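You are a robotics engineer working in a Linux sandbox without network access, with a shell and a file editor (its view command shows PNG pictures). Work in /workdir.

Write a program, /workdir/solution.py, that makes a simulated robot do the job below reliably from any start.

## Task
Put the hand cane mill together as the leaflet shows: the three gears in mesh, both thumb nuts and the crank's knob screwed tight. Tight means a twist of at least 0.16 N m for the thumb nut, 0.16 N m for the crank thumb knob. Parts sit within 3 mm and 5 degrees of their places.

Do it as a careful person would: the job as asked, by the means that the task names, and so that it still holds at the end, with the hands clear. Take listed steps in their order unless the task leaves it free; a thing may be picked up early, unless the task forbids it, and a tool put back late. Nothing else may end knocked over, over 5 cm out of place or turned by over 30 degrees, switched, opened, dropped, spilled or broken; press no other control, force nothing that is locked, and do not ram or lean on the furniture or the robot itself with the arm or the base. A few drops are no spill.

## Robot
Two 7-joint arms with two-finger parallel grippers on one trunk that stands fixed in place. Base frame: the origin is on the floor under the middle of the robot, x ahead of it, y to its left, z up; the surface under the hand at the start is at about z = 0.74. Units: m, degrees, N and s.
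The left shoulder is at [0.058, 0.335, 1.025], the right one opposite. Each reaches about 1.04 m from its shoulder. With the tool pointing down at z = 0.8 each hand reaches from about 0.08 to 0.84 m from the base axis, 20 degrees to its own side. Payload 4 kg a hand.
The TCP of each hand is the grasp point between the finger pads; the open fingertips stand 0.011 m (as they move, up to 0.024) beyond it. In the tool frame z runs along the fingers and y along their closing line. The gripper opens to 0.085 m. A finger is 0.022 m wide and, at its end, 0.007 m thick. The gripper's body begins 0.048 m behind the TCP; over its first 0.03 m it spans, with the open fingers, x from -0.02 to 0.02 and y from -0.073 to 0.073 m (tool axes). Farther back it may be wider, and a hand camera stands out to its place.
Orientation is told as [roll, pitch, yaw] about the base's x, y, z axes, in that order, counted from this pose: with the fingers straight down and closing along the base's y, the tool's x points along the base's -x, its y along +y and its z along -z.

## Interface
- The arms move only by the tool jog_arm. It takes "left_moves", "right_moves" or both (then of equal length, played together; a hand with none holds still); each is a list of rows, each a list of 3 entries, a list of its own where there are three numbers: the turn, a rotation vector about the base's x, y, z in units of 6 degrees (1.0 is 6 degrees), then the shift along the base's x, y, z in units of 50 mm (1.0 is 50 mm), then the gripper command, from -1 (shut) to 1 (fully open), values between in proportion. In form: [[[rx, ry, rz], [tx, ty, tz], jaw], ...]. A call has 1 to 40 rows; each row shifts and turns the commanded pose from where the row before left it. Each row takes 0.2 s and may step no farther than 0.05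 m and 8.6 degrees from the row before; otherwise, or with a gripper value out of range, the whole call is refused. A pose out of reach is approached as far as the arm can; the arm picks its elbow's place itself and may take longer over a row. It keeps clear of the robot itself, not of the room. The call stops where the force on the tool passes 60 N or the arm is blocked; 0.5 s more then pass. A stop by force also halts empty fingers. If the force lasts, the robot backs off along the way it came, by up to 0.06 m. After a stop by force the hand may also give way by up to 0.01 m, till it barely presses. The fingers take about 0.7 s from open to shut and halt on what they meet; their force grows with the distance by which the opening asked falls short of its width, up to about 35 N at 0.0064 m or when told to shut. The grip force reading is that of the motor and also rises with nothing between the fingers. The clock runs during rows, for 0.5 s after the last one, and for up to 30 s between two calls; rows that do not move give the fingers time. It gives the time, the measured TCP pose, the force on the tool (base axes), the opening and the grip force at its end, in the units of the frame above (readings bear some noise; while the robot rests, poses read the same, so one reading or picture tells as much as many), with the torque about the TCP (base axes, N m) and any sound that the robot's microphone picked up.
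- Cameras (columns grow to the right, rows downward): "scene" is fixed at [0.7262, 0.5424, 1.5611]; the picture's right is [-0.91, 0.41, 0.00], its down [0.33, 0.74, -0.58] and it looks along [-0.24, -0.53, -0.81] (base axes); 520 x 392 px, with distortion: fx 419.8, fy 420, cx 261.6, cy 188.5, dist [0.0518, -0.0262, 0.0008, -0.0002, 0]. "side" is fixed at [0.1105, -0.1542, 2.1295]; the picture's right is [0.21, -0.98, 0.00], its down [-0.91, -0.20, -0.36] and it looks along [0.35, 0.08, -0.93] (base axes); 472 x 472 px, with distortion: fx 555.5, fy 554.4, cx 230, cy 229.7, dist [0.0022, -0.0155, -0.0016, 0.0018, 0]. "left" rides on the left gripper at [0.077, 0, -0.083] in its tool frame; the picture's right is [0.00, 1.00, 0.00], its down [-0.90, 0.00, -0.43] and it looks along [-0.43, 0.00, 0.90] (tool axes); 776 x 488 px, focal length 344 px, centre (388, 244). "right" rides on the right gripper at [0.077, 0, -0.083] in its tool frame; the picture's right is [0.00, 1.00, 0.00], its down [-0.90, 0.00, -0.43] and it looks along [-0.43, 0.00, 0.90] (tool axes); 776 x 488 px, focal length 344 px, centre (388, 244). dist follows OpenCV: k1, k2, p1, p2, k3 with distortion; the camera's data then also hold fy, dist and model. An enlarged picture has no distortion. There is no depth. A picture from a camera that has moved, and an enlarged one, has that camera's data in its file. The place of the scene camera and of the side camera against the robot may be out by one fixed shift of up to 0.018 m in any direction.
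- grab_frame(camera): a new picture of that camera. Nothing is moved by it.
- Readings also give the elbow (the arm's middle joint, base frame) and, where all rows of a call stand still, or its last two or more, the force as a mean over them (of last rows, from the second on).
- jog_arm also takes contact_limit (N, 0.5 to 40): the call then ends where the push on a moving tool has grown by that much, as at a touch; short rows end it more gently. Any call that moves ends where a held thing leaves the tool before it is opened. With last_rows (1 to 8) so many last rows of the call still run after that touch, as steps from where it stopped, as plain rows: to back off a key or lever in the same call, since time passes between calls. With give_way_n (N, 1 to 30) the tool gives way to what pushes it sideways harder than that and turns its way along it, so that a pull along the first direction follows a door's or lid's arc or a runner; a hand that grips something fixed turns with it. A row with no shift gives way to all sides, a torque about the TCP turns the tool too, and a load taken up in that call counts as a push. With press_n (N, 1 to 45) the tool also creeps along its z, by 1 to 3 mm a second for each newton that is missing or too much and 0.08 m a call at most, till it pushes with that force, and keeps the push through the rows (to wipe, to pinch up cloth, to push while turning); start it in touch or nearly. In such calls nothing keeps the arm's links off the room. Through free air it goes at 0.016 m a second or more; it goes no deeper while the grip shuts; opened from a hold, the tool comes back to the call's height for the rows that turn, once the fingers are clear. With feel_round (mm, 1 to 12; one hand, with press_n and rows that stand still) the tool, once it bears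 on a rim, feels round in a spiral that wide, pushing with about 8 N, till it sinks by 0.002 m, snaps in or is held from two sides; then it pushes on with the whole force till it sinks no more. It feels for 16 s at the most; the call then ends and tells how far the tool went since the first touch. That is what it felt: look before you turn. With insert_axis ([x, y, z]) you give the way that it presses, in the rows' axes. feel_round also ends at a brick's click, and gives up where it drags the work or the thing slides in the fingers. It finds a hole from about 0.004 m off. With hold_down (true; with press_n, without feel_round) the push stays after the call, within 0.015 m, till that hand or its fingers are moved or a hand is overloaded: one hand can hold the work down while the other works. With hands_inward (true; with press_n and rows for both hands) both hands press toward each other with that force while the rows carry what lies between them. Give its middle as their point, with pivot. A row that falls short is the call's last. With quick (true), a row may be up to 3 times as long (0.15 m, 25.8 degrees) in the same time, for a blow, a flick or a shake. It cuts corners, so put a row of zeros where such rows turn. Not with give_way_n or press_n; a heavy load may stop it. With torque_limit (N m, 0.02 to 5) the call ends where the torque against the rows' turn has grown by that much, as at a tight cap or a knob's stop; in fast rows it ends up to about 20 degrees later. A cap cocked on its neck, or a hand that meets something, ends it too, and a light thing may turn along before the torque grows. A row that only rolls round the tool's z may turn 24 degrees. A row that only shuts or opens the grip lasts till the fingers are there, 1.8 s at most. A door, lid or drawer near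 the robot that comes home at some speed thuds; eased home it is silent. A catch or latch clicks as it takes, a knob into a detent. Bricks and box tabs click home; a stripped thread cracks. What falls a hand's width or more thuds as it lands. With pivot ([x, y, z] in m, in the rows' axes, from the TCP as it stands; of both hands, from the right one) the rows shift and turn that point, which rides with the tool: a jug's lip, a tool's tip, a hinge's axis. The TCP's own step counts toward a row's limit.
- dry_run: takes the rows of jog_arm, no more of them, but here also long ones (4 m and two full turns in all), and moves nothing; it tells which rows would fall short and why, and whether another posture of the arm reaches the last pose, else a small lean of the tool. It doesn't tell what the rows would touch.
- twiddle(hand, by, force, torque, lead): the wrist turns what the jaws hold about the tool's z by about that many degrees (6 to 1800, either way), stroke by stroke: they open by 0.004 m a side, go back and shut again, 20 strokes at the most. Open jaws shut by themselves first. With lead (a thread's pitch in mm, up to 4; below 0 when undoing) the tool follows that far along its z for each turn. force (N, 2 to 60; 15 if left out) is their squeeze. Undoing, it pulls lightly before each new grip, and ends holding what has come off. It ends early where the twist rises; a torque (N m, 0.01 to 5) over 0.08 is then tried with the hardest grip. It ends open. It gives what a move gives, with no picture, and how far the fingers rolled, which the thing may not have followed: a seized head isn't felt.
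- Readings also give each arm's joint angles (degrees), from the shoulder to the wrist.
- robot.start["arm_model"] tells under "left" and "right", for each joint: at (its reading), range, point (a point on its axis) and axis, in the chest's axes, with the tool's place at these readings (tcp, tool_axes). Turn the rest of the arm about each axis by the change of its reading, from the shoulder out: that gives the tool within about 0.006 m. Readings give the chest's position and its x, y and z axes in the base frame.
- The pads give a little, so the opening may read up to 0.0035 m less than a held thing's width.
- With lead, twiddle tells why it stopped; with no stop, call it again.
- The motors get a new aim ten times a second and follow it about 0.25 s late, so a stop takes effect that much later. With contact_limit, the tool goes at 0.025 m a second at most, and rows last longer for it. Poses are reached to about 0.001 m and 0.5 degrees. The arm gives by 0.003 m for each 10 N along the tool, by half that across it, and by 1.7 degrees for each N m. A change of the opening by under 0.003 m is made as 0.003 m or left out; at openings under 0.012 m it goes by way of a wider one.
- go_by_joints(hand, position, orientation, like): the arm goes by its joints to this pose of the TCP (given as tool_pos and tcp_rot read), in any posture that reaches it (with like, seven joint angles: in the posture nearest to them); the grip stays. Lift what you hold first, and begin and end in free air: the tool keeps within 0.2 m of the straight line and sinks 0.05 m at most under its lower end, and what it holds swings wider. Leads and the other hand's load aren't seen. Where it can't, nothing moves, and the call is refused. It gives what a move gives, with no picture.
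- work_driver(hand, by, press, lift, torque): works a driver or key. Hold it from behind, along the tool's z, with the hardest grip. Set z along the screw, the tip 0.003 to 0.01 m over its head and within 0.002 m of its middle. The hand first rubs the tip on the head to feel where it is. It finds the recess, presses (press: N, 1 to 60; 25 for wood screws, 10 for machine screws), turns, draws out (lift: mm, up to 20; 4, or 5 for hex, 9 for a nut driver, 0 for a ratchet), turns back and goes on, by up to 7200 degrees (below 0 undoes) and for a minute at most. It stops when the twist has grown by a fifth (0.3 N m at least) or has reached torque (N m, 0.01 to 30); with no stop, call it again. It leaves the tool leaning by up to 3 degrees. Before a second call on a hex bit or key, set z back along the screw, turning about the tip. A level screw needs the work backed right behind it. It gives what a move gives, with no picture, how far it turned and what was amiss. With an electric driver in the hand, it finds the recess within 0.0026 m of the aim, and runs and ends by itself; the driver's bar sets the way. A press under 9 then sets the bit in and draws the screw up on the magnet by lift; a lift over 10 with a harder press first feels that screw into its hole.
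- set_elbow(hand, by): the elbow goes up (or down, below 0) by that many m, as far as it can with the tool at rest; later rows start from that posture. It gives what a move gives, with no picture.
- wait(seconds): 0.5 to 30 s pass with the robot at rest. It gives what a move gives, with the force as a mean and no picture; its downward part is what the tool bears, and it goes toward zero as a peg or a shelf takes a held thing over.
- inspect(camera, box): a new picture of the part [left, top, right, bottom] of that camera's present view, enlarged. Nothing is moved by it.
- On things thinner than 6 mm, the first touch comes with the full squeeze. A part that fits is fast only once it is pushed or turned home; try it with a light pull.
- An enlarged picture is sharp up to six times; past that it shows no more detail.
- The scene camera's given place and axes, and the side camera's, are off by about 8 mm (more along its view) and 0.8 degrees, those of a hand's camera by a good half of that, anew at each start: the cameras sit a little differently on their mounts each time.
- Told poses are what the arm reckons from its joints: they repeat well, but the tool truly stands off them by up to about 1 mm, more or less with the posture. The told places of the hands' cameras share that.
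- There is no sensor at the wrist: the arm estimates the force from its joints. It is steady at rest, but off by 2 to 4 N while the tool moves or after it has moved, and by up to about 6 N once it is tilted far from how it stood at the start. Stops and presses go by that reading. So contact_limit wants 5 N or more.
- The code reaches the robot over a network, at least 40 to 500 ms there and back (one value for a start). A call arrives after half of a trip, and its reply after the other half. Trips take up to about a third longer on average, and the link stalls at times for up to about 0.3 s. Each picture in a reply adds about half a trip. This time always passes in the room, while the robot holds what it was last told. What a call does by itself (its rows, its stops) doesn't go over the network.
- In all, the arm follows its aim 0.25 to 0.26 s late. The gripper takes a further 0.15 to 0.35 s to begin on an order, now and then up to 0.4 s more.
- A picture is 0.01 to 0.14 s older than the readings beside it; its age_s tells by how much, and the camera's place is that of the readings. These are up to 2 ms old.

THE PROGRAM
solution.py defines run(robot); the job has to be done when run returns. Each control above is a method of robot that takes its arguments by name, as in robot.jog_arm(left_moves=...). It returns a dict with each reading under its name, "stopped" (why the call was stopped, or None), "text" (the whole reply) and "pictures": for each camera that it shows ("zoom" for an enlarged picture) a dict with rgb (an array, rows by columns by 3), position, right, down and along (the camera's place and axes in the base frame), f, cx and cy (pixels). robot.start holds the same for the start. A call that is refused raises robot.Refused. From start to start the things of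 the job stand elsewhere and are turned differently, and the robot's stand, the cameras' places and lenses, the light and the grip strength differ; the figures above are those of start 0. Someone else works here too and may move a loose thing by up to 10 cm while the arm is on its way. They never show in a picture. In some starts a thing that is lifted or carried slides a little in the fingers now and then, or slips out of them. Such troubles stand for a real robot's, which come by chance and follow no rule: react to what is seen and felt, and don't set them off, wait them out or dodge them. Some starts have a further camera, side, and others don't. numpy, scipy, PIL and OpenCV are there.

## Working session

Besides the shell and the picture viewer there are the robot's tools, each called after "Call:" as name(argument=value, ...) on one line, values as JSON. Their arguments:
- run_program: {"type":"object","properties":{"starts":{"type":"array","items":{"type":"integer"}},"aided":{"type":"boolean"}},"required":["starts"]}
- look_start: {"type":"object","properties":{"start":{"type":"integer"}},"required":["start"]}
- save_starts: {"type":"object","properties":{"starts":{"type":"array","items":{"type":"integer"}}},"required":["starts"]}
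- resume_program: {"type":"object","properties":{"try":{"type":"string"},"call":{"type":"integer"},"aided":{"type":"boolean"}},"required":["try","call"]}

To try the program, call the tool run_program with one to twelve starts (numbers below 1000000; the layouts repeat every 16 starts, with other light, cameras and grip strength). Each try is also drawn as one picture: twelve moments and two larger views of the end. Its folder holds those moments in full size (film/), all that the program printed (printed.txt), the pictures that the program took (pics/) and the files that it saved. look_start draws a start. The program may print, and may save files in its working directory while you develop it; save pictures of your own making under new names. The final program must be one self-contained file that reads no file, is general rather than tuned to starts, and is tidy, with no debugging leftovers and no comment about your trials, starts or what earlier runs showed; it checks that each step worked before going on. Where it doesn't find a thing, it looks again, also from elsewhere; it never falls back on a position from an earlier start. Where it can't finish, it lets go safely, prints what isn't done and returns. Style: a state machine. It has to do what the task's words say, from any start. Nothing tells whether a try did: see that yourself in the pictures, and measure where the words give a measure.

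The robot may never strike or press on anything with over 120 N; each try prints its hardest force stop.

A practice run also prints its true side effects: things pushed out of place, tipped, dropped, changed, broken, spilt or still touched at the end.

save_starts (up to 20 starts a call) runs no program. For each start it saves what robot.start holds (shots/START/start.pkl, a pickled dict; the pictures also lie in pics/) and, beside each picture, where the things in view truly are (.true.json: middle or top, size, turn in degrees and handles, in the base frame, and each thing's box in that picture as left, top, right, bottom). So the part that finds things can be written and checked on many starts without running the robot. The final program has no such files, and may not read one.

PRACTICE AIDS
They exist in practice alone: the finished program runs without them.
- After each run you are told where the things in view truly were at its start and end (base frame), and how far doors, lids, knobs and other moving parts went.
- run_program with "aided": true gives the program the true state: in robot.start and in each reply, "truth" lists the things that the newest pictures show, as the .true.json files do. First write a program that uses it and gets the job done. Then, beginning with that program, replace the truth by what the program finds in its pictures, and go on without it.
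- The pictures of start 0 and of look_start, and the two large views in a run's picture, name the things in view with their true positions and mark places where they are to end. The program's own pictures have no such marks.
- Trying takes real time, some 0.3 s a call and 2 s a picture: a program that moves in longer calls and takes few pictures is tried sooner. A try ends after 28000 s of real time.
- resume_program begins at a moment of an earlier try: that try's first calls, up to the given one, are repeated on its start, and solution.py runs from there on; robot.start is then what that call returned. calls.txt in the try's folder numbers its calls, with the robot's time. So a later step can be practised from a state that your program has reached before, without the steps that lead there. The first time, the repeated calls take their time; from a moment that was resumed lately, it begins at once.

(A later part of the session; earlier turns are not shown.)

```bash
cd /workdir; cat src/48_finding.py; grep -n "scene.base\|self.base" src/*.py | grep -v "^src/60_job\|^src/48_finding" | cut -c1-170
```

```text
# ---------------------------------------------------------------- finding the parts

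LOOSE = stiffness((4, 4, 2), (5, 5, 10))
MOST_OVERLAP = 4 * MM
SURE, FAINT = 0.42, 0.27
Finding = collections.namedtuple("Finding", "score evidence kind pose")


def resting(shape, R):
    """The shape turned by R, with its lowest point level with the origin and its middle above it."""
    return Pose((*(-R @ shape.middle)[:2], -(shape.skin @ R[2]).min()), R)


@functools.lru_cache(maxsize=None)
def attitudes(kind, tilt, spins=(0,), spacing=3.5 * MM):
    """The part resting at this tilt in all headings, its ends that far apart from one to the next."""
    step = np.degrees(spacing / kind.shape.radius)
    if tilt % 180:
        headings = np.linspace(0, 360, int(360 * np.sin(np.radians(tilt)) ** 0.5 / step), endpoint=False)
        turns = [turn_z(a) @ turn((1, 0, 0), tilt) @ turn_z(b) for a in headings for b in spins]
    else:
        spins = np.arange(0, kind.period, step) if kind.period > 90 else spins
        turns = [turn((1, 0, 0), tilt) @ turn_z(spin) for spin in spins]
    return [resting(kind.shape, R) for R in turns]


def lying(kind):
    return [attitudes(kind, tilt, kind.looks.spins) for tilt in kind.looks.rests]


def leaning(kind):
    return [attitudes(kind, tilt, kind.looks.spins) for tilt in kind.looks.leans]


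def tumbled(kind):
    """However the part may have come to rest after a fall, against the mill or on it."""
    step = max(9, int(np.degrees(5 * MM / kind.shape.radius)))
    if kind.period <= 90:
        return [attitudes(kind, tilt, kind.looks.spins[::2]) for tilt in range(step, 176, step)]
    last = 176 if kind is GUIDE else 120 if kind is CRANK else 80
    return [attitudes(kind, tilt, (spin,), 5 * MM)
            for tilt in range(step, last, step) for spin in range(0, kind.period, 30)]


def footings(scene, top, step, slack, near=None):
    """A grid of the places on a top that are within slack of lying open, all or those near = (spot, radius)."""
    x, y = np.meshgrid(np.arange(*top.x, step / MM), np.arange(*top.y, step / MM))
    spots = scene.base(np.column_stack([x.ravel(), y.ravel(), np.full(x.size, top.z)]) * MM)
    if near:
        spots = spots[np.linalg.norm((spots - near[0])[:, :2], axis=1) < near[1]]
    probes = [(0, 0, 3 * MM)] + [(*turn_z(a)[0, :2] * slack, 3 * MM) for a in range(0, 360, 90)]
    return spots[np.any([scene.depth(spots + probe, scene.fixed[:3]) < 0 for probe in probes], 0)]


def likely_poses(scene, kind, maps, ways, step, near):
    """Poses in which the part's edges and colour roughly agree with the pictures, with their scores."""
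    found = []
    for top in scene.tops():
        grid = footings(scene, top, step, 0.7 * kind.shape.radius, near)
        for poses in ways(kind) if len(grid) else ():
            rise = poses[0](kind.shape.middle)
            seeing = np.array([m.lookup(m.free, grid + rise) for m in maps])
            blobs = sum(m.lookup(m.blobs(kind.looks.tint), grid + rise) / 100 for m in maps)
            likely = np.flatnonzero(blobs > 0.45 * np.maximum(seeing.sum(0), 1))
            likely = likely[scene.depth(grid[likely] + rise, scene.things()) < 0]
            tiles = np.floor((grid[likely, :2] - (near[0][:2] - near[1] if near else 0)) / 0.06) @ (1, 1000)
            for tile in np.unique(tiles):
                members = likely[tiles == tile]
                centre = grid[members].mean(0)
                watching = [m for m, share in zip(maps, seeing[:, members].mean(1)) if share > 0.3]
                watching.sort(key=lambda m: np.linalg.norm(m.view.camera.p - centre))
                found += best_placings(watching[:5], kind.shape, [pose.shifted(centre) for pose in poses],
                                       grid[members] - centre, 2, 3 * step)
    return sorted(found, key=lambda entry: -entry[0])


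def colour_share(kind, pose, views, others):
    P, matches = pose(kind.shape.flesh), [np.zeros(1)]
    for view in views:
        u, v = view.project(P[view.shows(P, others)]).round().astype(int).T
        matches.append(kind.looks.tint.match(view.hsv[v, u]))
    return float(np.concatenate(matches).mean())


def at_rest(scene, kind, pose):
    """The pose made exact, if it is nearly one in which the part lies on a level top."""
    tilt = min(kind.looks.rests, key=lambda rest: abs(rest - pose.tilt))
    if abs(tilt - pose.tilt) > np.degrees(1.5 * MM / kind.shape.radius) + 1:
        return None
    axis = unit(pose.axis * [1, 1, 0]) * np.sin(np.radians(tilt)) + UP * np.cos(np.radians(tilt))
    pose = pose.turned(shortest_turn(pose.axis, axis), pose(kind.shape.middle))
    bottom = pose(kind.shape.skin)[:, 2].min() - scene.base.p[2]
    gap = min((top.z * MM - bottom for top in scene.tops()), key=abs)
    return pose.raised(gap) if abs(gap) < 3 * MM else None


def judge(scene, kind, pose, views, end_mm):
    """Fit a likely pose closely, and rate it by its edges, its colour and the room that it has."""
    others, middle = scene.occluders(), pose(kind.shape.middle)
    views = sorted((view for view in views if view.shows(pose(kind.shape.flesh)).mean() > 0.3),
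                   key=lambda view: np.linalg.norm(view.camera.p - middle))[:5]
    edges = [view.tinted(kind.looks.edge_tint) for view in views]
    fit = fit_pose(kind.shape, pose, edges, LOOSE, 2.0, others, end_mm=end_mm)
    rest = at_rest(scene, kind, fit.pose)
    if rest:
        fit = fit_pose(kind.shape, rest, edges, RESTING, 0.8, others, end_mm=end_mm)
    score = (max(min(fit.support, fit.weakest / 0.8) - (0 if rest else 0.03), 0)
             * min(1, 0.1 + 1.5 * colour_share(kind, fit.pose, views, others))
             * min(1, 0.4 + 0.3 * sum(view.shows(fit.pose(kind.shape.flesh), others).mean() for view in views))
             * min(1, fit.count / 60) * np.interp(scene.overlap(kind, fit.pose), (MM, MOST_OVERLAP), (1, 0.5), right=0))
    return Finding(score, (score - 0.2) * fit.count, kind, fit.pose)


def findings(scene, kind, maps, ways, step, count, near=None, end_mm=0.5):
    """The likeliest few poses, several to a place, fitted closely."""
    chosen, most_rivals = [], count if near and near[1] < FAR else 6 if ways is tumbled else 3
    for _, pose in likely_poses(scene, kind, maps, ways, step, near):
        middle = pose(kind.shape.middle)
        rivals = [other for other in chosen if np.linalg.norm(other(kind.shape.middle) - middle) < 20 * MM]
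        if len(chosen) < count and len(rivals) < most_rivals:
            chosen.append(pose)
    return [judge(scene, kind, pose, [m.view for m in maps], end_mm) for pose in chosen]


def find_leaflet(scene, views):
    """The leaflet on its stand behind the board; where it doesn't show, all that room counts as taken."""
    maps = [EdgeMap(view, 0.33, 2.5 * MM) for view in views]
    found = []
    for corner, x, y in itertools.product(LEAFLET_CORNERS, (188, 252, 316), range(-128, 129, 64)):
        poses = [scene.base @ at_mm(x, y, TABLE_TOP.z, yaw) for yaw in range(-36, 37, 2)]
        found += best_placings(maps, corner, poses, grid_shifts(32 * MM, 4 * MM), 3, 12 * MM)
    fits = [fit_pose(LEAFLET, pose, views, stiffness((5, 5, 0.3), (0.1, 0.1, 2)), 5, end_mm=0.8)
            for _, pose in sorted(found, key=lambda entry: -entry[0])[:16]]
    fit = max(fits, key=lambda fit: fit.support)
    DEV.log('leaflet', fit.support, scene.base.local(fit.pose.p) * 1000, fit.pose.yaw)  #DEV
    return Thing(LEAFLET, fit.pose, 5) if fit.support > 0.45 else Thing(BACKGROUND, scene.base, 5)


def find_cloths(scene, views):
    """Boxes round the orange patches on the table that are too large for a part."""
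    x, y = np.meshgrid(np.arange(*TABLE_TOP.x, 5), np.arange(TABLE_TOP.y[0] - 100, TABLE_TOP.y[1], 5))
    grid = np.column_stack([x.ravel(), y.ravel(), np.full(x.size, TABLE_TOP.z + 15)])
    P, votes, seeing = scene.base(grid * MM), np.zeros(len(grid)), np.zeros(len(grid))
    for view in views:
        seen = view.shows(P)
        u, v = view.project(P[seen]).round().astype(int).T
        votes[seen] += ORANGE.match(view.hsv[v, u])
        seeing += seen
    mask = (votes > 0.5 * np.maximum(seeing, 1)).reshape(x.shape).astype(np.uint8)
    mask = cv2.morphologyEx(cv2.morphologyEx(mask, cv2.MORPH_CLOSE, np.ones((3, 3))), cv2.MORPH_OPEN, np.ones((7, 7)))
    count, labels = cv2.connectedComponents(mask)
    cloths = []
    for patch in (grid[labels.ravel() == label, :2] for label in range(1, count)):
        if len(patch) * 5 * 5 > 80 * 80:
            middle, (length, width), yaw = cv2.minAreaRect(patch.astype(np.float32))
            shape = box_shape((-length / 2, length / 2), (-width / 2, width / 2), (0, 50))
            cloths.append(Thing(shape, scene.base @ at_mm(*middle, TABLE_TOP.z, yaw), 1))
            DEV.log('cloth', np.array(middle), length, width, yaw)  #DEV
    return cloths


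def sort_rollers(scene, views):
    """Call that one of the loose rollers long which the long shape suits best."""
    def gain(part):
        rest = scene.without(part)
        return np.diff([judge(rest, kind, part.pose, views, 0.5).evidence for kind in (SHORT_ROLLER, LONG_ROLLER)])[0]

    for long in scene.loose(LONG_ROLLER):
        long.trade_kinds(max([long] + scene.loose(SHORT_ROLLER), key=gain))


def adopt(scene, found, least):
    """Take the best findings for the missing parts, as far as they are rated above least and have room."""
    for score, _, kind, pose in sorted(found, key=lambda finding: -finding.score):
        if score > least and scene.missing(kind) and scene.overlap(kind, pose) < MOST_OVERLAP:
            scene.parts.append(Part(kind, pose))
            DEV.log('found', kind.name, score, pose(kind.shape.middle) * 1000, 'tilt', pose.tilt)  #DEV


def find_parts(scene, views, least, near=None):
    """Add those of the missing parts that are rated above least, and return all the findings.

    near = (spot, radius) searches only there, but harder.
    """
    def doubted(finding):
        middle = finding.pose(finding.kind.shape.middle)
        refuted = sum(np.linalg.norm(part.middle - middle) < 8 * MM for part in scene.vacated)
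        return finding._replace(score=finding.score * 0.75 ** refuted)

    maps, signs = [EdgeMap(view, view.camera.p[2] - TABLE_HEIGHT, 1.4 * MM) for view in views], []
    for family in FAMILIES:
        found = []
        for ways in (lying, leaning, tumbled) if near else (lying, leaning):
            for kind in filter(scene.missing, family):
                step = 4 * MM if kind.shape.radius > 50 * MM else 3 * MM
                count = 3 * scene.missing(kind) + (12 if ways is tumbled else 5)
                found += map(doubted, findings(scene, kind, maps, ways, step, count, near))
                DEV.log('  search', kind.name, ways.__name__, np.array(sorted((f.score for f in found), reverse=True)[:10]), 'cpu %.0f' % (time.process_time() - DEV.t0))  #DEV
            adopt(scene, found, SURE)
        adopt(scene, found, least)
        signs += found
    sort_rollers(scene, views)
    return signs


def forget_absent(scene, views):
    """Forget the loose parts that the views should show but don't, and tell whether there were any."""
    absent = []
    for part in scene.loose(*KINDS):
        others = scene.occluders(part)
        clear = [view for view in views if view.shows(part.pose(part.shape.flesh), others).mean() > 0.8
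                 and np.linalg.norm(view.camera.p - part.middle) < 0.45]
        if len(clear) > 1:
            edges = [view.tinted(part.kind.looks.edge_tint) for view in clear]
            fit = fit_pose(part.shape, part.pose, edges, stiffness(1.5, 2), 1.5, others, end_mm=0.5)
            if fit.support < 0.2 or colour_share(part.kind, fit.pose, clear, others) < 0.2:
                absent.append(part)
                DEV.log('absent', part.kind.name, part.middle * 1000, fit.support, colour_share(part.kind, fit.pose, clear, others))  #DEV
    for part in absent:
        scene.forget(part)
    return bool(absent)


def with_square(finding, kind, views, others):
    """The finding as a part of this kind, turned to where its square shows and rated by that square."""
    pose, known = finding.pose, stiffness(0.3, (0.1, 0.1, 0.3 if kind is GEAR else 8), finding.pose.R)
    fits = [fit_pose(SQUARES[kind], pose.spun(spin), views, known, 0.8, others)
            for spin in range(0, 90, 30 if kind is GEAR else 10)]
    best = max(fits, key=lambda fit: fit.support)
    DEV.log('   squares', kind.name, np.array([f.support for f in fits]))  #DEV
    return Finding(finding.score, best.support, kind, pose.spun(Pose(R=pose.R.T @ best.pose.R).yaw))


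def end_for_end(pose, height):
    return pose @ Pose(2 * height * MM * UP, turn((1, 0, 0), 180))


def identify(scene, part, views):
    """What lies where the part is thought to be, and exactly how, by close views of that place."""
    scene, family = scene.without(part), next(family for family in FAMILIES if part.kind in family)
    maps = [EdgeMap(view, np.linalg.norm(view.camera.p - part.middle), 0.8 * MM) for view in views]
    near = part.middle, (18 if part.kind in ROLLERS else 9) * MM
    found = [judge(scene, kind, part.pose, views, 0.2) for kind in family]
    for ways in lying, leaning, tumbled:
        if ways is not tumbled or max(finding.score for finding in found) < 0.55:
            for kind in family:
                found += findings(scene, kind, maps, ways, 1.8 * MM, 4, near, 0.2)
    enough = 0.9 * max(finding.score for finding in found)
    best = max((finding for finding in found if finding.score >= enough), key=lambda finding: finding.evidence)
    DEV.log('   identify', ' | '.join('%s %.2f %.0f t%.0f' % (f.kind.name[0], f.score, f.evidence, f.pose.tilt) for f in sorted(found, key=lambda f: -f.score)[:7]))  #DEV
    if best.kind is GUIDE:
        best = max(best, judge(scene, GUIDE, end_for_end(best.pose, 31), views, 0.2), key=lambda way: way.score)
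    if best.kind in SQUARES:
        ways = [best]
        if best.kind in ROLLERS and 25 < best.pose.tilt < 155:
            ways.append(judge(scene, SHORT_ROLLER, end_for_end(best.pose, 46), views, 0.2))
        best = max((with_square(way, kind, views, scene.occluders()) for way in ways for kind in family),
                   key=lambda finding: finding.evidence + finding.score + 0.04 * (finding.kind is part.kind))
    if best.kind is SLEEVE and dot(best.pose.axis, UP - 0.5 * unit(best.pose.p * [1, 1, 0])) < 0:
        best = best._replace(pose=end_for_end(best.pose, 35))
    return best
src/34_calibration.py:19:        self.mount, self.base, self.sightings, self.anchors = mount, base, [], []
src/34_calibration.py:41:            if view.shows(self.base(BASE.flesh)).mean() > 0.4:
src/34_calibration.py:42:                self.note_base(view, fit_pose(BASE, self.base, [view], level, 3.0, end_mm=0.3), WIDE_SIGHT)
src/34_calibration.py:47:        P = self.base((grid_shifts(0.14, 0.007) * [1, 2.7, 0]) - 22 * MM * UP)
src/34_calibration.py:63:        start = np.concatenate([np.zeros(6), self.base.p, [self.base.yaw]])
src/34_calibration.py:65:        self.mount.error, self.base = unpack(best.x)
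src/34_calibration.py:66:        DEV.log('calib', len(self.sightings), len(self.anchors), 'mount', self.mount.error.p * 1000, rotvec(self.mount.error.R), 'base', self.bas
src/40_scene.py:62:        self.base = base
src/40_scene.py:76:                if (np.abs(self.base.local(part.middle)[:2]) < np.array([BASE_TOP.x[1], BASE_TOP.y[1]]) * MM).all()]
src/40_scene.py:124:                        + [(part.shape, self.base.inverse() @ part.pose) for part in self.seated()])
src/44_planning.py:99:        self.seat = scene.base @ step.seat
src/44_planning.py:225:        tools = meeting_tools(giver.side).shifted(self.scene.base.p * [1, 0, 1])
src/44_planning.py:228:        costs = 100 * (tools.p[:, 2] - self.scene.base.p[2]) + self.sag(tools, poses) + self.sag(takers, poses)
src/44_planning.py:287:    spots = scene.base(spots[np.abs(spots[:, 0] - BOARD_TOP.x[0]) > kind.shape.radius / MM + 5] * MM)
src/44_planning.py:298:             + penalties + 600 * np.maximum(0.08 - room, 0)[:, None] + 60 * np.abs(spots[:, 1:2] - scene.base.p[1]))
src/46_looking.py:66:        fit = fit_pose(mill, scene.base, [view], stiffness((0.8, 0.8, 0.5), 0.03), 1.2, [(part.shape, seat)])
src/46_looking.py:67:        aligned.append(view.shifted(scene.base.p - fit.pose.p).tinted(part.kind.looks.edge_tint))
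src/50_survey.py:77:    scene.clutter = scene.clutter + [Thing(TABLE, scene.base.raised(TALLEST_PART), 5)]
src/50_survey.py:94:        poses = [Pose((x, y, scene.base.p[2]), turn_z(yaw)) for yaw in range(-180, 180, 3)]
src/50_survey.py:99:            return Pose((*fit.pose.p[:2], scene.base.p[2]), turn_z(fit.pose.yaw))
src/50_survey.py:105:    calibration = Calibration(arm.mount, scene.base)
src/50_survey.py:109:    target = scene.base.raised(0.02).p
src/50_survey.py:115:        calibration.note_base(view, sight_base(view, scene.base), CLOSE_SIGHT)
src/50_survey.py:131:            views.append(look_down(scene, arm, scene.base((x - offset, y + offset, -BASE_HEIGHT))))
```

```bash
cd /workdir; cat src/32_search.py src/34_calibration.py; sed -n 120,220p src/30_vision.py
```

```text
# ---------------------------------------------------------------- searching for shapes

BINS = 8
OUTLINE_POINTS = 64


def percent(shares):
    return np.round(100 * shares).astype(np.int8)


class EdgeMap:
    """A view at a coarse scale: how much (in percent) each pixel looks like an edge of each direction."""

    def __init__(self, view, depth, pixel=0.8 * MM):
        self.view = view
        scale = min(1.0, depth / view.f / pixel)
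        size = np.round(view.size * scale).astype(int)
        small = cv2.resize(view.rgb, tuple(size), interpolation=cv2.INTER_AREA)
        self.f, self.centre = view.f * scale, (view.centre + 0.5) * scale - 0.5
        self.width, self.height = size
        tones = cv2.GaussianBlur(np.sqrt(small.astype(np.float32) + 12), (0, 0), 0.7)
        gx, gy = cv2.Sobel(tones, -1, 1, 0), cv2.Sobel(tones, -1, 0, 1)
        a, b = (gx * gx - gy * gy).sum(2), 2 * (gx * gy).sum(2)
        power, heading = (a * a + b * b) ** 0.25, 0.5 * np.arctan2(b, a)
        grid = np.stack(np.meshgrid(np.arange(size[0]), np.arange(size[1])), -1)
        step = np.stack([np.cos(heading), np.sin(heading)], -1)
        ridge = (power >= sample(power, grid + step)) & (power >= sample(power, grid - step))
        clean = np.maximum(power - 2 * max(np.median(power), 0.3), 0)
        strength = (ridge * clean / (clean + 1.5)).astype(np.float32)
        if view.mask is not None:
            strength *= cv2.resize(view.mask, tuple(size), interpolation=cv2.INTER_AREA)
        self.free = self.free_of_blockers(scale, depth)
        self.maps = np.stack([percent(self.spread(strength, heading, k) * self.free) for k in range(BINS)])
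        self.busy, self.coloured = percent(cv2.dilate(strength * self.free, np.ones((21, 21))) * self.free), {}

    @staticmethod
    def spread(strength, heading, k):
        off = np.abs(wrap(heading - k * np.pi / BINS, np.pi)) / (np.pi / BINS)
        near = strength * np.clip(1.7 - off, 0, 1).astype(np.float32)
        wide = np.maximum(0.85 * cv2.dilate(near, np.ones((3, 3))), 0.5 * cv2.dilate(near, np.ones((5, 5))))
        wide = np.maximum(near, wide)
        return wide - 0.6 * cv2.GaussianBlur(wide, (0, 0), 7)

    def free_of_blockers(self, scale, depth):
        free = np.ones((self.height, self.width), np.uint8)
        for shape, pose in self.view.blockers:
            for solid in shape.solids:
                P = pose(solid.skin(10 * MM))
                ahead = self.view.camera.local(P)[:, 2]
                P = P[(ahead > 0.02) & (ahead < depth)]
                if len(P) > 3:
                    hull = cv2.convexHull(np.round(self.view.project(P) * scale).astype(np.int32))
                    cv2.fillConvexPoly(free, hull, 0)
        return cv2.erode(free, np.ones((5, 5)), borderValue=0)

    def blobs(self, tint):
        """Where something of this colour may be: near its pixels and near edges."""
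        if tint not in self.coloured:
            colour = cv2.resize(tint.match(self.view.hsv), (self.width, self.height), interpolation=cv2.INTER_AREA)
            self.coloured[tint] = (cv2.dilate(colour, np.ones((9, 9))) * self.busy).astype(np.int8)
        return self.coloured[tint]

    def pixels(self, C):
        """Flat pixel indices for points in the camera's frame, clipped to the blank border."""
        zoom = np.float32(self.f) / np.maximum(C[2], np.float32(0.01))
        u = np.clip(C[0] * zoom + np.float32(self.centre[0] + 0.5), 0, self.width - 1)
        v = np.clip(C[1] * zoom + np.float32(self.centre[1] + 0.5), 0, self.height - 1)
        return v.astype(np.int32) * self.width + u.astype(np.int32)

    def lookup(self, image, P):
        return image.ravel()[self.pixels(self.view.camera.local(P).T.astype(np.float32))]

    def score(self, shape, poses, shifts):
        """Mean edge response, and the share in view, for each pose moved by each shift."""
        camera = self.view.camera
        outlines = [outline(shape, pose.local(camera.p)) for pose in poses]
        P = camera.local(np.array([pose(points) for pose, (points, _) in zip(poses, outlines)]))
        T = np.array([tangents @ pose.R.T for pose, (_, tangents) in zip(poses, outlines)]) @ camera.R
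        along = T[..., :2] - P[..., :2] / P[..., 2:] * T[..., 2:]
        bins = np.round(np.arctan2(along[..., 0], -along[..., 1]) * BINS / np.pi).astype(np.int32) % BINS
        P, shifts = P.astype(np.float32), (shifts @ camera.R).astype(np.float32)
        index = self.pixels([P[..., k, None] + shifts[:, k] for k in range(3)])
        share = self.free.ravel()[index].sum(1, np.int16) / OUTLINE_POINTS
        index += bins[..., None] * (self.width * self.height)
        total = self.maps.ravel()[index].sum(1, np.int16) / (100 * OUTLINE_POINTS)
        return total / np.maximum(share, 0.6), share


def outline(shape, eye):
    """A fixed number of the edge points that show from about this viewpoint."""
    offset = eye - shape.middle
    key = tuple(np.round(unit(offset) * 7).astype(int)), int(round(2 * np.log2(np.linalg.norm(offset))))
    return outline_from(shape, *key)


@functools.lru_cache(maxsize=None)
def outline_from(shape, direction, octave):
    eye = shape.middle + unit(direction) * 2 ** (octave / 2)
    points, tangents = shape.edges(eye)
    seen = ~shape.hides(points, eye) & (np.abs((tangents * unit(eye - points)).sum(1)) < 0.96)
    seen = np.flatnonzero(seen) if seen.any() else np.arange(len(points))
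    chosen = seen[np.linspace(0, len(seen) - 1, OUTLINE_POINTS).astype(int)]
    return points[chosen], tangents[chosen]


def grid_shifts(half_width, step):
    ticks = np.arange(-round(half_width / step), round(half_width / step) + 1) * step
    x, y = np.meshgrid(ticks, ticks)
    return np.column_stack([x.ravel(), y.ravel(), np.zeros(x.size)])


def joint_score(maps, shape, poses, shifts):
    """The score over several views, those that fit best counting most; zero where none sees."""
    total = np.zeros((len(poses), len(shifts)))
    weight, best = total.copy(), total.copy()
    for edge_map in maps:
        score, share = edge_map.score(shape, poses, shifts)
        counts = np.clip(2.5 * share - 1, 0, 1)
        total += counts * score
        weight += counts
        best = np.maximum(best, counts * score)
    doubt = 0.3 if len(maps) > 1 else 1e-3
    return 0.75 * total / (weight + doubt) + 0.25 * best


def best_placings(maps, shape, poses, shifts, count=1, apart=6 * MM):
    """The best few of the shifted poses, no two of them alike, with their scores."""
    chunk = max(1, 6000 // len(shifts))
    score = np.vstack([joint_score(maps, shape, poses[k:k + chunk], shifts)
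                       for k in range(0, len(poses), chunk)])
    probes = shape.skin[::max(1, len(shape.skin) // 12)]
    found = []
    for flat in np.argsort(-score, axis=None)[:60 * count]:
        i, j = np.unravel_index(flat, score.shape)
        pose = poses[i].shifted(shifts[j])
        if all(np.abs(pose(probes) - other(probes)).max() > apart for _, other in found):
            found.append((float(score[i, j]), pose))
        if len(found) == count:
            break
    return found


def align(shape, poses, views, half_width, known, count=1, others=(), across=UP):
    """Search about the given poses, in the plane across a direction, and fit the best placings closely."""
    middle = poses[0](shape.middle)
    step = max(1.0 * MM, half_width / 14)
    maps = [EdgeMap(v, np.linalg.norm(middle - v.camera.p), 0.55 * step) for v in views]
    shifts = grid_shifts(half_width, step) @ shortest_turn(UP, across).T
    fits = [fit_pose(shape, pose, views, known, max(1.2, step / MM), others)
            for _, pose in best_placings(maps, shape, poses, shifts, count, 2.5 * step)]
    return max(fits, key=lambda fit: fit.support)


# ---------------------------------------------------------------- calibrating a hand's camera

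CLOSE_SIGHT = np.repeat([0.5 * MM, np.radians(0.12)], 3)
WIDE_SIGHT = np.concatenate([np.array([0.6, 0.6, 3]) * MM, np.radians([2, 2, 0.2])])
MOUNT_SPREAD = np.repeat([5 * MM, np.radians(0.6)], 3)
BOARD_COLOUR = np.array([1.03, 1, 0.94])


def sight_base(view, guess, half_width=12 * MM):
    """The base as this one view has it, whatever the camera's error."""
    heights = [guess.raised(z * MM) for z in (0, -3, 3, -6, 6, -9, 9, -12, 12)]
    return align(BASE, heights, [view], half_width, stiffness(8, 1.5), count=4)


class Calibration:
    """What a camera has seen of the base and of its own pads, which tells how it truly sits."""

    def __init__(self, mount, base):
        self.mount, self.base, self.sightings, self.anchors = mount, base, [], []
        mount.error = Pose()

    def note_base(self, view, fit, noise):
        if fit.support > 0.45:
            self.sightings.append((view.told, view.camera.inverse() @ fit.pose, noise))

    def note_pads(self, view, tool, width):
        """Find the pads near where the sightings of the base put them."""
        pads, view.blockers = pad_faces_shape(width), []
        shifts = np.array(list(itertools.product(range(-4, 5), repeat=3))) * MM
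        placings = best_placings([EdgeMap(view, 0.1, 0.4 * MM)], pads, [tool], shifts, 6, 0.9 * MM)
        fits = [fit_pose(pads, pose, [view], stiffness(5, 0.02), 0.8, end_mm=0.12) for _, pose in placings]
        fit = max(fits, key=lambda fit: fit.support - 30 * tool.gap(fit.pose)[0])
        DEV.log('pads', fit.support, tool.local(fit.pose.p) * 1000)  #DEV
        if fit.support > 0.5 and tool.gap(fit.pose)[0] < 4.5 * MM:
            self.anchors.append((view.told, view.camera.local(fit.pose.p), tool.p))

    def refine(self, views):
        """Take in whole pictures: the base, seen far from their middles, shows how the camera is rolled."""
        level = stiffness((4, 4, 0.05), (0.01, 0.01, 1))
        for view in views:
            if view.shows(self.base(BASE.flesh)).mean() > 0.4:
                self.note_base(view, fit_pose(BASE, self.base, [view], level, 3.0, end_mm=0.3), WIDE_SIGHT)
        self.solve()

    def balance(self, views):
        """Learn the camera's colour cast from the work board."""
        P = self.base((grid_shifts(0.14, 0.007) * [1, 2.7, 0]) - 22 * MM * UP)
        colours = [view.rgb[tuple(view.project(P[view.shows(P)]).round().astype(int).T[::-1])] for view in views]
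        colour = np.median(np.vstack(colours), 0)
        self.mount.gains = np.float32(BOARD_COLOUR * colour[1] / colour)

    def solve(self):
        """Set the camera's error and the base so that all agrees; return the discord, about 1 when all is well."""
        def unpack(x):
            return nudged(Pose(), x[:6]), Pose(x[6:9], turn_z(x[9]))

        def misses(x):
            error, base = unpack(x)
            gaps = [difference(told @ error @ seen, base) / noise for told, seen, noise in self.sightings]
            gaps += [((told @ error)(seen) - true) / (0.1 * MM) for told, seen, true in self.anchors]
            return np.concatenate(gaps + [x[:6] / MOUNT_SPREAD])

        start = np.concatenate([np.zeros(6), self.base.p, [self.base.yaw]])
        best = least_squares(misses, start, loss="soft_l1", x_scale="jac")
        self.mount.error, self.base = unpack(best.x)
        DEV.log('calib', len(self.sightings), len(self.anchors), 'mount', self.mount.error.p * 1000, rotvec(self.mount.error.R), 'base', self.base.p * 1000, self.base.yaw, 'discord', np.sqrt(np.mean(best.fun[:-6] ** 2)))  #DEV
        return np.sqrt(np.mean(best.fun[:-6] ** 2))


        points, tangents = view.visible_edges(shape, pose, others)
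        uv = view.project(pose(points))
        along = view.project(pose(points + tangents * 0.2 * MM)) - uv
        depth = view.camera.local(pose(points))[:, 2]
        keep = np.linalg.norm(along, axis=1) > 0.25 * 0.2 * MM * view.f / depth
        self.points, self.uv, along = points[keep], uv[keep], unit(along[keep])
        self.normal = along[:, ::-1] * [1, -1]
        self.count = len(self.points)
        if self.count:
            self.pixel = float(np.median(depth)) / view.f
            self.find_steps(along, int(np.clip(reach / self.pixel, 4, 60)))

    def find_steps(self, along, reach):
        offsets = np.arange(-reach, reach + 1)
        line = self.uv[:, None] + offsets[:, None] * self.normal[:, None]
        gx, gy = (sum(sample(g, line + s * along[:, None]) / np.float32(3 * GRAIN) for s in (-1.3, 0, 1.3))
                  for g in self.view.slopes)
        nx, ny = self.normal[:, 0, None, None], self.normal[:, 1, None, None]
        across = np.linalg.norm(gx * nx + gy * ny, axis=2)
        askew = np.linalg.norm(gy * nx - gx * ny, axis=2)
        before, here, after = across[:, :-2], across[:, 1:-1], across[:, 2:]
        clean = np.maximum(here - 1.6 * askew[:, 1:-1] - 1.5, 0)
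        strength = np.where((here > before) & (here >= after), clean / (clean + 2.5), 0)
        place = offsets[1:-1] + 0.5 * (after - before) / np.maximum(2 * here - before - after, 1e-6)
        order = np.argsort(-strength * (1 - 0.4 * np.abs(offsets[1:-1]) / reach), 1)[:, :self.CHOICES]
        self.offsets = np.take_along_axis(place, order, 1)
        self.strength = np.take_along_axis(strength, order, 1)

    def residuals(self, pose, tolerance):
        """Per edge point: the way to its likeliest step in m, and the weight of that match."""
        moved = ((self.view.project(pose(self.points)) - self.uv) * self.normal).sum(1)
        misses = (self.offsets - moved[:, None]) * self.pixel
        weights = self.strength * np.exp(-0.5 * (misses / max(tolerance, 0.8 * self.pixel)) ** 2)
        best = np.arange(self.count), weights.argmax(1)
        return misses[best], weights[best]

    def jacobian(self, pose):
        """How shifts and turns of the shape show across its edges."""
        camera, P = self.view.camera, pose(self.points)
        C = camera.local(P)
        slope = np.column_stack([self.normal, -(self.normal * C[:, :2]).sum(1) / C[:, 2]])
        slope = slope * (self.pixel * self.view.f / C[:, 2:]) @ camera.R.T
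        return np.hstack([slope, np.cross(P - pose.p, slope)])

    def noise(self, tolerance):
        return np.sqrt(max(self.count / 60, 1)) * max(tolerance / 2, 0.4 * self.pixel)


def nudged(pose, step):
    return Pose(pose.p + step[:3], Rotation.from_rotvec(step[3:]).as_matrix() @ pose.R)


def difference(pose, origin):
    return np.concatenate([pose.p - origin.p, np.radians(rotvec(pose.R @ origin.R.T))])


def stiffness(shift_mm, turn_degrees, axes=np.eye(3)):
    """The inverse covariance of a pose that is known to these deviations along these axes."""
    K = np.zeros((6, 6))
    K[:3, :3] = axes @ np.diag((np.ones(3) * shift_mm * MM) ** -2) @ axes.T
    K[3:, 3:] = axes @ np.diag(np.radians(np.ones(3) * turn_degrees) ** -2) @ axes.T
    return K


def stages(start_mm, end_mm=0.15):
    n = max(2, int(np.ceil(np.log(start_mm / end_mm) / np.log(2.2))) + 1)
    return np.geomspace(start_mm, end_mm, n) * MM


Fit = collections.namedtuple("Fit", "pose support weakest count")
HEADINGS = np.array([turn_z(degrees)[:2, 0] for degrees in range(0, 180, 20)])


def rated(matches, pose, tolerance):
    """How far the pictures bear out the edge points in view: all of them, and those of the weakest direction."""
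    borne, weakest, count = 0.0, 0.0, sum(m.count for m in matches)
    for m in matches:
        weights, facing = m.residuals(pose, tolerance)[1], (m.normal @ HEADINGS.T) ** 4
        borne += weights.sum() / count
        weakest += (weights @ facing / (facing.sum(0) + 1e-6)).min() * m.count / count
    return Fit(pose, borne, weakest, count)


def fit_pose(shape, pose, views, known, start_mm=2.0, others=(), end_mm=0.15):
    """Move a shape until its edges lie on those in the views; known holds it near where it starts."""
    prior, matches = pose, []
    for tolerance in stages(start_mm, end_mm):
        matches = [m for m in (Matches(v, shape, pose, 2.5 * tolerance, others) for v in views)
                   if m.count]
        for _ in range(4):
            H, g = known.copy(), -known @ difference(pose, prior)
            for m in matches:
                misses, weights = m.residuals(pose, tolerance)
                J = m.jacobian(pose)
                weighted = J.T * (weights / m.noise(tolerance) ** 2)
                H += weighted @ J
                g += weighted @ misses
            pose = nudged(pose, np.linalg.solve(H, g))
    return rated(matches, pose, max(2 * end_mm, 0.3) * MM)
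```

```bash
cd /workdir; cat dev/devlib.py; cat dev/sv.py; ls runs/027_start178 | head -50; ls runs/031_start149 | grep -v "^o0"; grep -n "class Assembly" -A28 src/10_geometry.py; df -h /workdir | tail -1
```

```text
# ---- development aids
import pickle, time, io, base64, zlib
class Dev:
    def __init__(s): s.f=None; s.n=0; s.t=0; s.calls=0; s.t0=time.process_time(); s.truth={}; s.stop=99; s.verbose=False; s.states=True
    def log(s,*a):
        if s.f is None: s.f=open('log.txt','w')
        def f(x):
            if isinstance(x,(float,np.floating)): return '%.2f'%x
            if isinstance(x,np.ndarray): return '['+' '.join('%.2f'%v for v in x.ravel())+']'
            return str(x)
        s.f.write('%d %.0fs '%(s.calls,s.t)+' '.join(map(f,a))+'\n'); s.f.flush()
    def called(s,control,arguments,reply):
        s.calls+=1; s.t=reply.get('t',s.t)
        for t in reply.get('truth',[]): s.truth[t['name'],tuple(t['centre'])]=t
        special=control=='twiddle' or any(k in arguments for k in('press_n','torque_limit','give_way_n'))
        if special or s.verbose and control=='jog_arm':
            s.log('   text',control,' | '.join(l for l in reply['text'].split('\n') if not l.startswith(('left_','right_','chest','t:','truth')))[:330])
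        elif reply.get('stopped') and 'changed by as much' not in str(reply['stopped']): s.log('   stopped',control,str(reply['stopped'])[:200])
        for k in reply:
            if ('sound' in k or 'heard' in k) and reply[k]: s.log('   SOUND',k,reply[k])
        if control=='dry_run' and any('fall short' in k for k in reply): s.log('   dry',reply['text'][:300].replace('\n',' | '))
    def show(s,tag,view,items,others=()):
        im=view.rgb.copy()
        for shape,pose in items:
            for u in view.project(pose(view.visible_edges(shape,pose,others)[0])):
                cv2.circle(im,(int(round(u[0]*8)),int(round(u[1]*8))),5,(255,0,255),-1,cv2.LINE_AA,3)
        cv2.putText(im,'%d %s'%(s.calls,tag),(4,22),0,.75,(255,255,0),2)
        cv2.imwrite('o%04d_%s.jpg'%(s.calls,tag.replace(' ','_')),im[...,::-1],[1,85])
    def joints(s,arm):
        sp,ln,sw,b,r=arm.posture(arm.pose); s.log('   joints',arm.name,arm.read('joint angles'),'model spare',sp*1000,'swivel',sw,'bend',b,'roll',r*arm.side)
    def names(s):
        N={k:v for k,v in globals().items() if isinstance(v,(type,Shape,Kind,Placing)) and getattr(v,'__module__',__name__)==__name__}
        for k,st in enumerate(STEPS): N['step%d'%k]=st
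        for k in KINDS: N['shape '+k.name]=k.shape; N['looks '+k.name]=k.looks
        return N
    def save(s,job,state):
        N={id(v):k for k,v in s.names().items()}
        class P(pickle.Pickler):
            def persistent_id(p,o):
                if o is job.link.robot: return 'robot'
                if isinstance(o,Planner): return None
                if isinstance(o,np.ndarray) and o.dtype==np.uint8 and o.size>1e5: return 'none'
                if isinstance(o,np.ndarray) and o.dtype==np.float32 and o.size>1e5: return 'none'
                return N.get(id(o))
        pl=getattr(job,'planner',None); keep=pl and pl.checked
        if pl: pl.checked={}
        with open('s%04d.pkl'%s.calls,'wb') as f: P(f).dump((job,state.name,s.calls))
        if pl: pl.checked=keep
    def load(s,blob,robot):
        Grip.__new__.__defaults__=(None,)
        N=s.names(); N['robot']=robot; N['none']=None
        class U(pickle.Unpickler):
            def persistent_load(u,k): return N[k]
        job,state,s.calls=U(io.BytesIO(zlib.decompress(base64.b85decode(blob)))).load()
        fresh=Job.__new__(Job); s.patch(job)
        return job,State[state]
    def patch(s,job): job.planner=job.planner and Planner(job.scene,job.step); job.__dict__.setdefault("clearing",False); job.__dict__.setdefault("stuck",False); job.__dict__.setdefault("reviewed",False)
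    def enter(s,job,state):
        s.log('==',state.name,job.step.kind.name if job.step and state.name!='CHOOSE' else '','cpu %.0f'%(time.process_time()-s.t0))
        if job.scene and s.states: s.save(job,state)
        if state.name=='CHOOSE' and job.scene and len(job.scene.seated())>=s.stop: raise SystemExit
    def survey(s,views,base,tag='survey'):
        pickle.dump(dict(views=[(cv2.imencode('.png',v.rgb)[1],v.told.p,v.told.R,v.f,v.centre,v.mount.error.p,v.mount.error.R,v.blockers[0][1].p,v.blockers[0][1].R) for v in views],base=(base.p,base.R),truth=list(s.truth.values())),open('%s%04d.pkl'%(tag,s.calls),'wb'))
DEV=Dev()


from off import *
import pickle
def load_survey(run):
    S=pickle.load(open(f'/workdir/runs/{run}' if run.endswith('.pkl') else sorted(glob.glob(f'/workdir/runs/{run}/survey*.pkl'))[0],'rb')); V=[]
    for png,p,R,f,c,ep,eR,tp,tR in S['views']:
        m=Mount(); m.error=Pose(ep,eR); rgb=cv2.imdecode(png,1)
        v=View(dict(rgb=rgb,right=R[:,0],down=R[:,1],along=R[:,2],position=p,f=f,cx=c[0]+.5,cy=c[1]+.5),m,[(fingers_shape(85),Pose(tp,tR))]); V.append(v)
    return V,Pose(*S['base']),S['truth']
EYE=Pose((0.077,0,-0.083),nearest_rotation(np.column_stack([[0,1,0],[-.9,0,-.43],[-.43,0,.9]])))
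def load_old(n,close=False):
    C=pickle.load(open('/workdir/dev/cal005.pkl','rb'))[n]; M={}; V=[]
    for h in C[0]: M[h]=Mount(); M[h].error=Pose(*C[0][h])
    F=sorted(f for f in glob.glob(f'/workdir/runs/005_start{n}/pics/*.png') if not os.path.basename(f).startswith('000'))
    for k,f in enumerate(F):
        if not (k>=22 if close else k<9 or 13<=k<19): continue
        d=json.load(open(f[:-4]+'.json')); d['rgb']=np.array(Image.open(f).convert('RGB'))
        v=View(d,M['right' if k<13 else 'left']); v.blockers=[(fingers_shape(0),v.told@EYE.inverse())]; V.append(v)
    return V,Pose(*C[1]),pickle.load(open(f'/workdir/runs/005_start{n}/truth.pkl','rb'))
def load(name): return load_old(int(name)) if name.isdigit() else load_survey(name)
SETS=['1','2','3','6','7','9','11','12','13','14','010_start0','011_start4','011_start8','011_start15']
KN={k.name:k for k in KINDS}
if __name__=='__main__':
    V,b,T=load(sys.argv[1]); sheet([v.rgb for v in V],4,width=1900)
calls.txt
exam0098.pkl
exam0131.pkl
exam0169.pkl
exam0214.pkl
exam0260.pkl
exam0308.pkl
exam0366.pkl
exam0395.pkl
exam0441.pkl
exam0472.pkl
exam0520.pkl
exam0551.pkl
exam0582.pkl
exam0630.pkl
exam0680.pkl
exam0713.pkl
exam0749.pkl
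exam0782.pkl
exam0882.pkl
exam0963.pkl
exam0996.pkl
exam1029.pkl
film
film.png
log.txt
o0098_exam0.jpg
o0098_exam1.jpg
o0102_take.jpg
o0107_hold.jpg
o0110_hold.jpg
o0111_mill.jpg
o0113_hold.jpg
o0122_check.jpg
o0131_exam0.jpg
o0131_exam1.jpg
o0135_take.jpg
o0140_hold.jpg
o0143_hold.jpg
o0144_mill.jpg
o0146_hold.jpg
o0160_check.jpg
o0169_exam0.jpg
o0169_exam1.jpg
o0173_take.jpg
o0178_hold.jpg
o0181_hold.jpg
o0182_mill.jpg
o0184_hold.jpg
o0205_check.jpg
calls.txt
exam0096.pkl
exam0149.pkl
exam0184.pkl
film
film.png
log.txt
pics
printed.txt
s0085.pkl
s0096.pkl
s0105.pkl
s0109.pkl
s0112.pkl
s0114.pkl
s0116.pkl
s0124.pkl
s0126.pkl
s0138.pkl
s0149.pkl
s0157.pkl
s0161.pkl
s0175.pkl
s0184.pkl
s0193.pkl
s0196.pkl
s0199.pkl
s0201.pkl
s0203.pkl
s0211.pkl
s0213.pkl
s0296.pkl
s0369.pkl
s0440.pkl
solution.py
survey0085.pkl
survey0138.pkl
survey0175.pkl
survey0225.pkl
survey0279.pkl
survey0296.pkl
survey0353.pkl
survey0369.pkl
survey0423.pkl
survey0440.pkl
279:class Assembly(Shape):
280-    """Shapes that stand fixed to one another, seen as one."""
281-
282-    def __init__(self, members):
283-        super().__init__()
284-        self.members = members
285-
286-    def edges(self, eye):
287-        found = [(pose, *shape.edges(pose.local(eye))) for shape, pose in self.members]
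288-        return (np.vstack([pose(points) for pose, points, _ in found]),
289-                np.vstack([tangents @ pose.R.T for pose, _, tangents in found]))
290-
291-    def hides(self, P, eye):
292-        return np.any([shape.hides(pose.local(P), pose.local(eye)) for shape, pose in self.members], 0)
293-
294-    @functools.cached_property
295-    def hull(self):
296-        return np.vstack([pose(shape.hull) for shape, pose in self.members])
297-
298-
/dev/vda        252G   15G   68G  18% /
```

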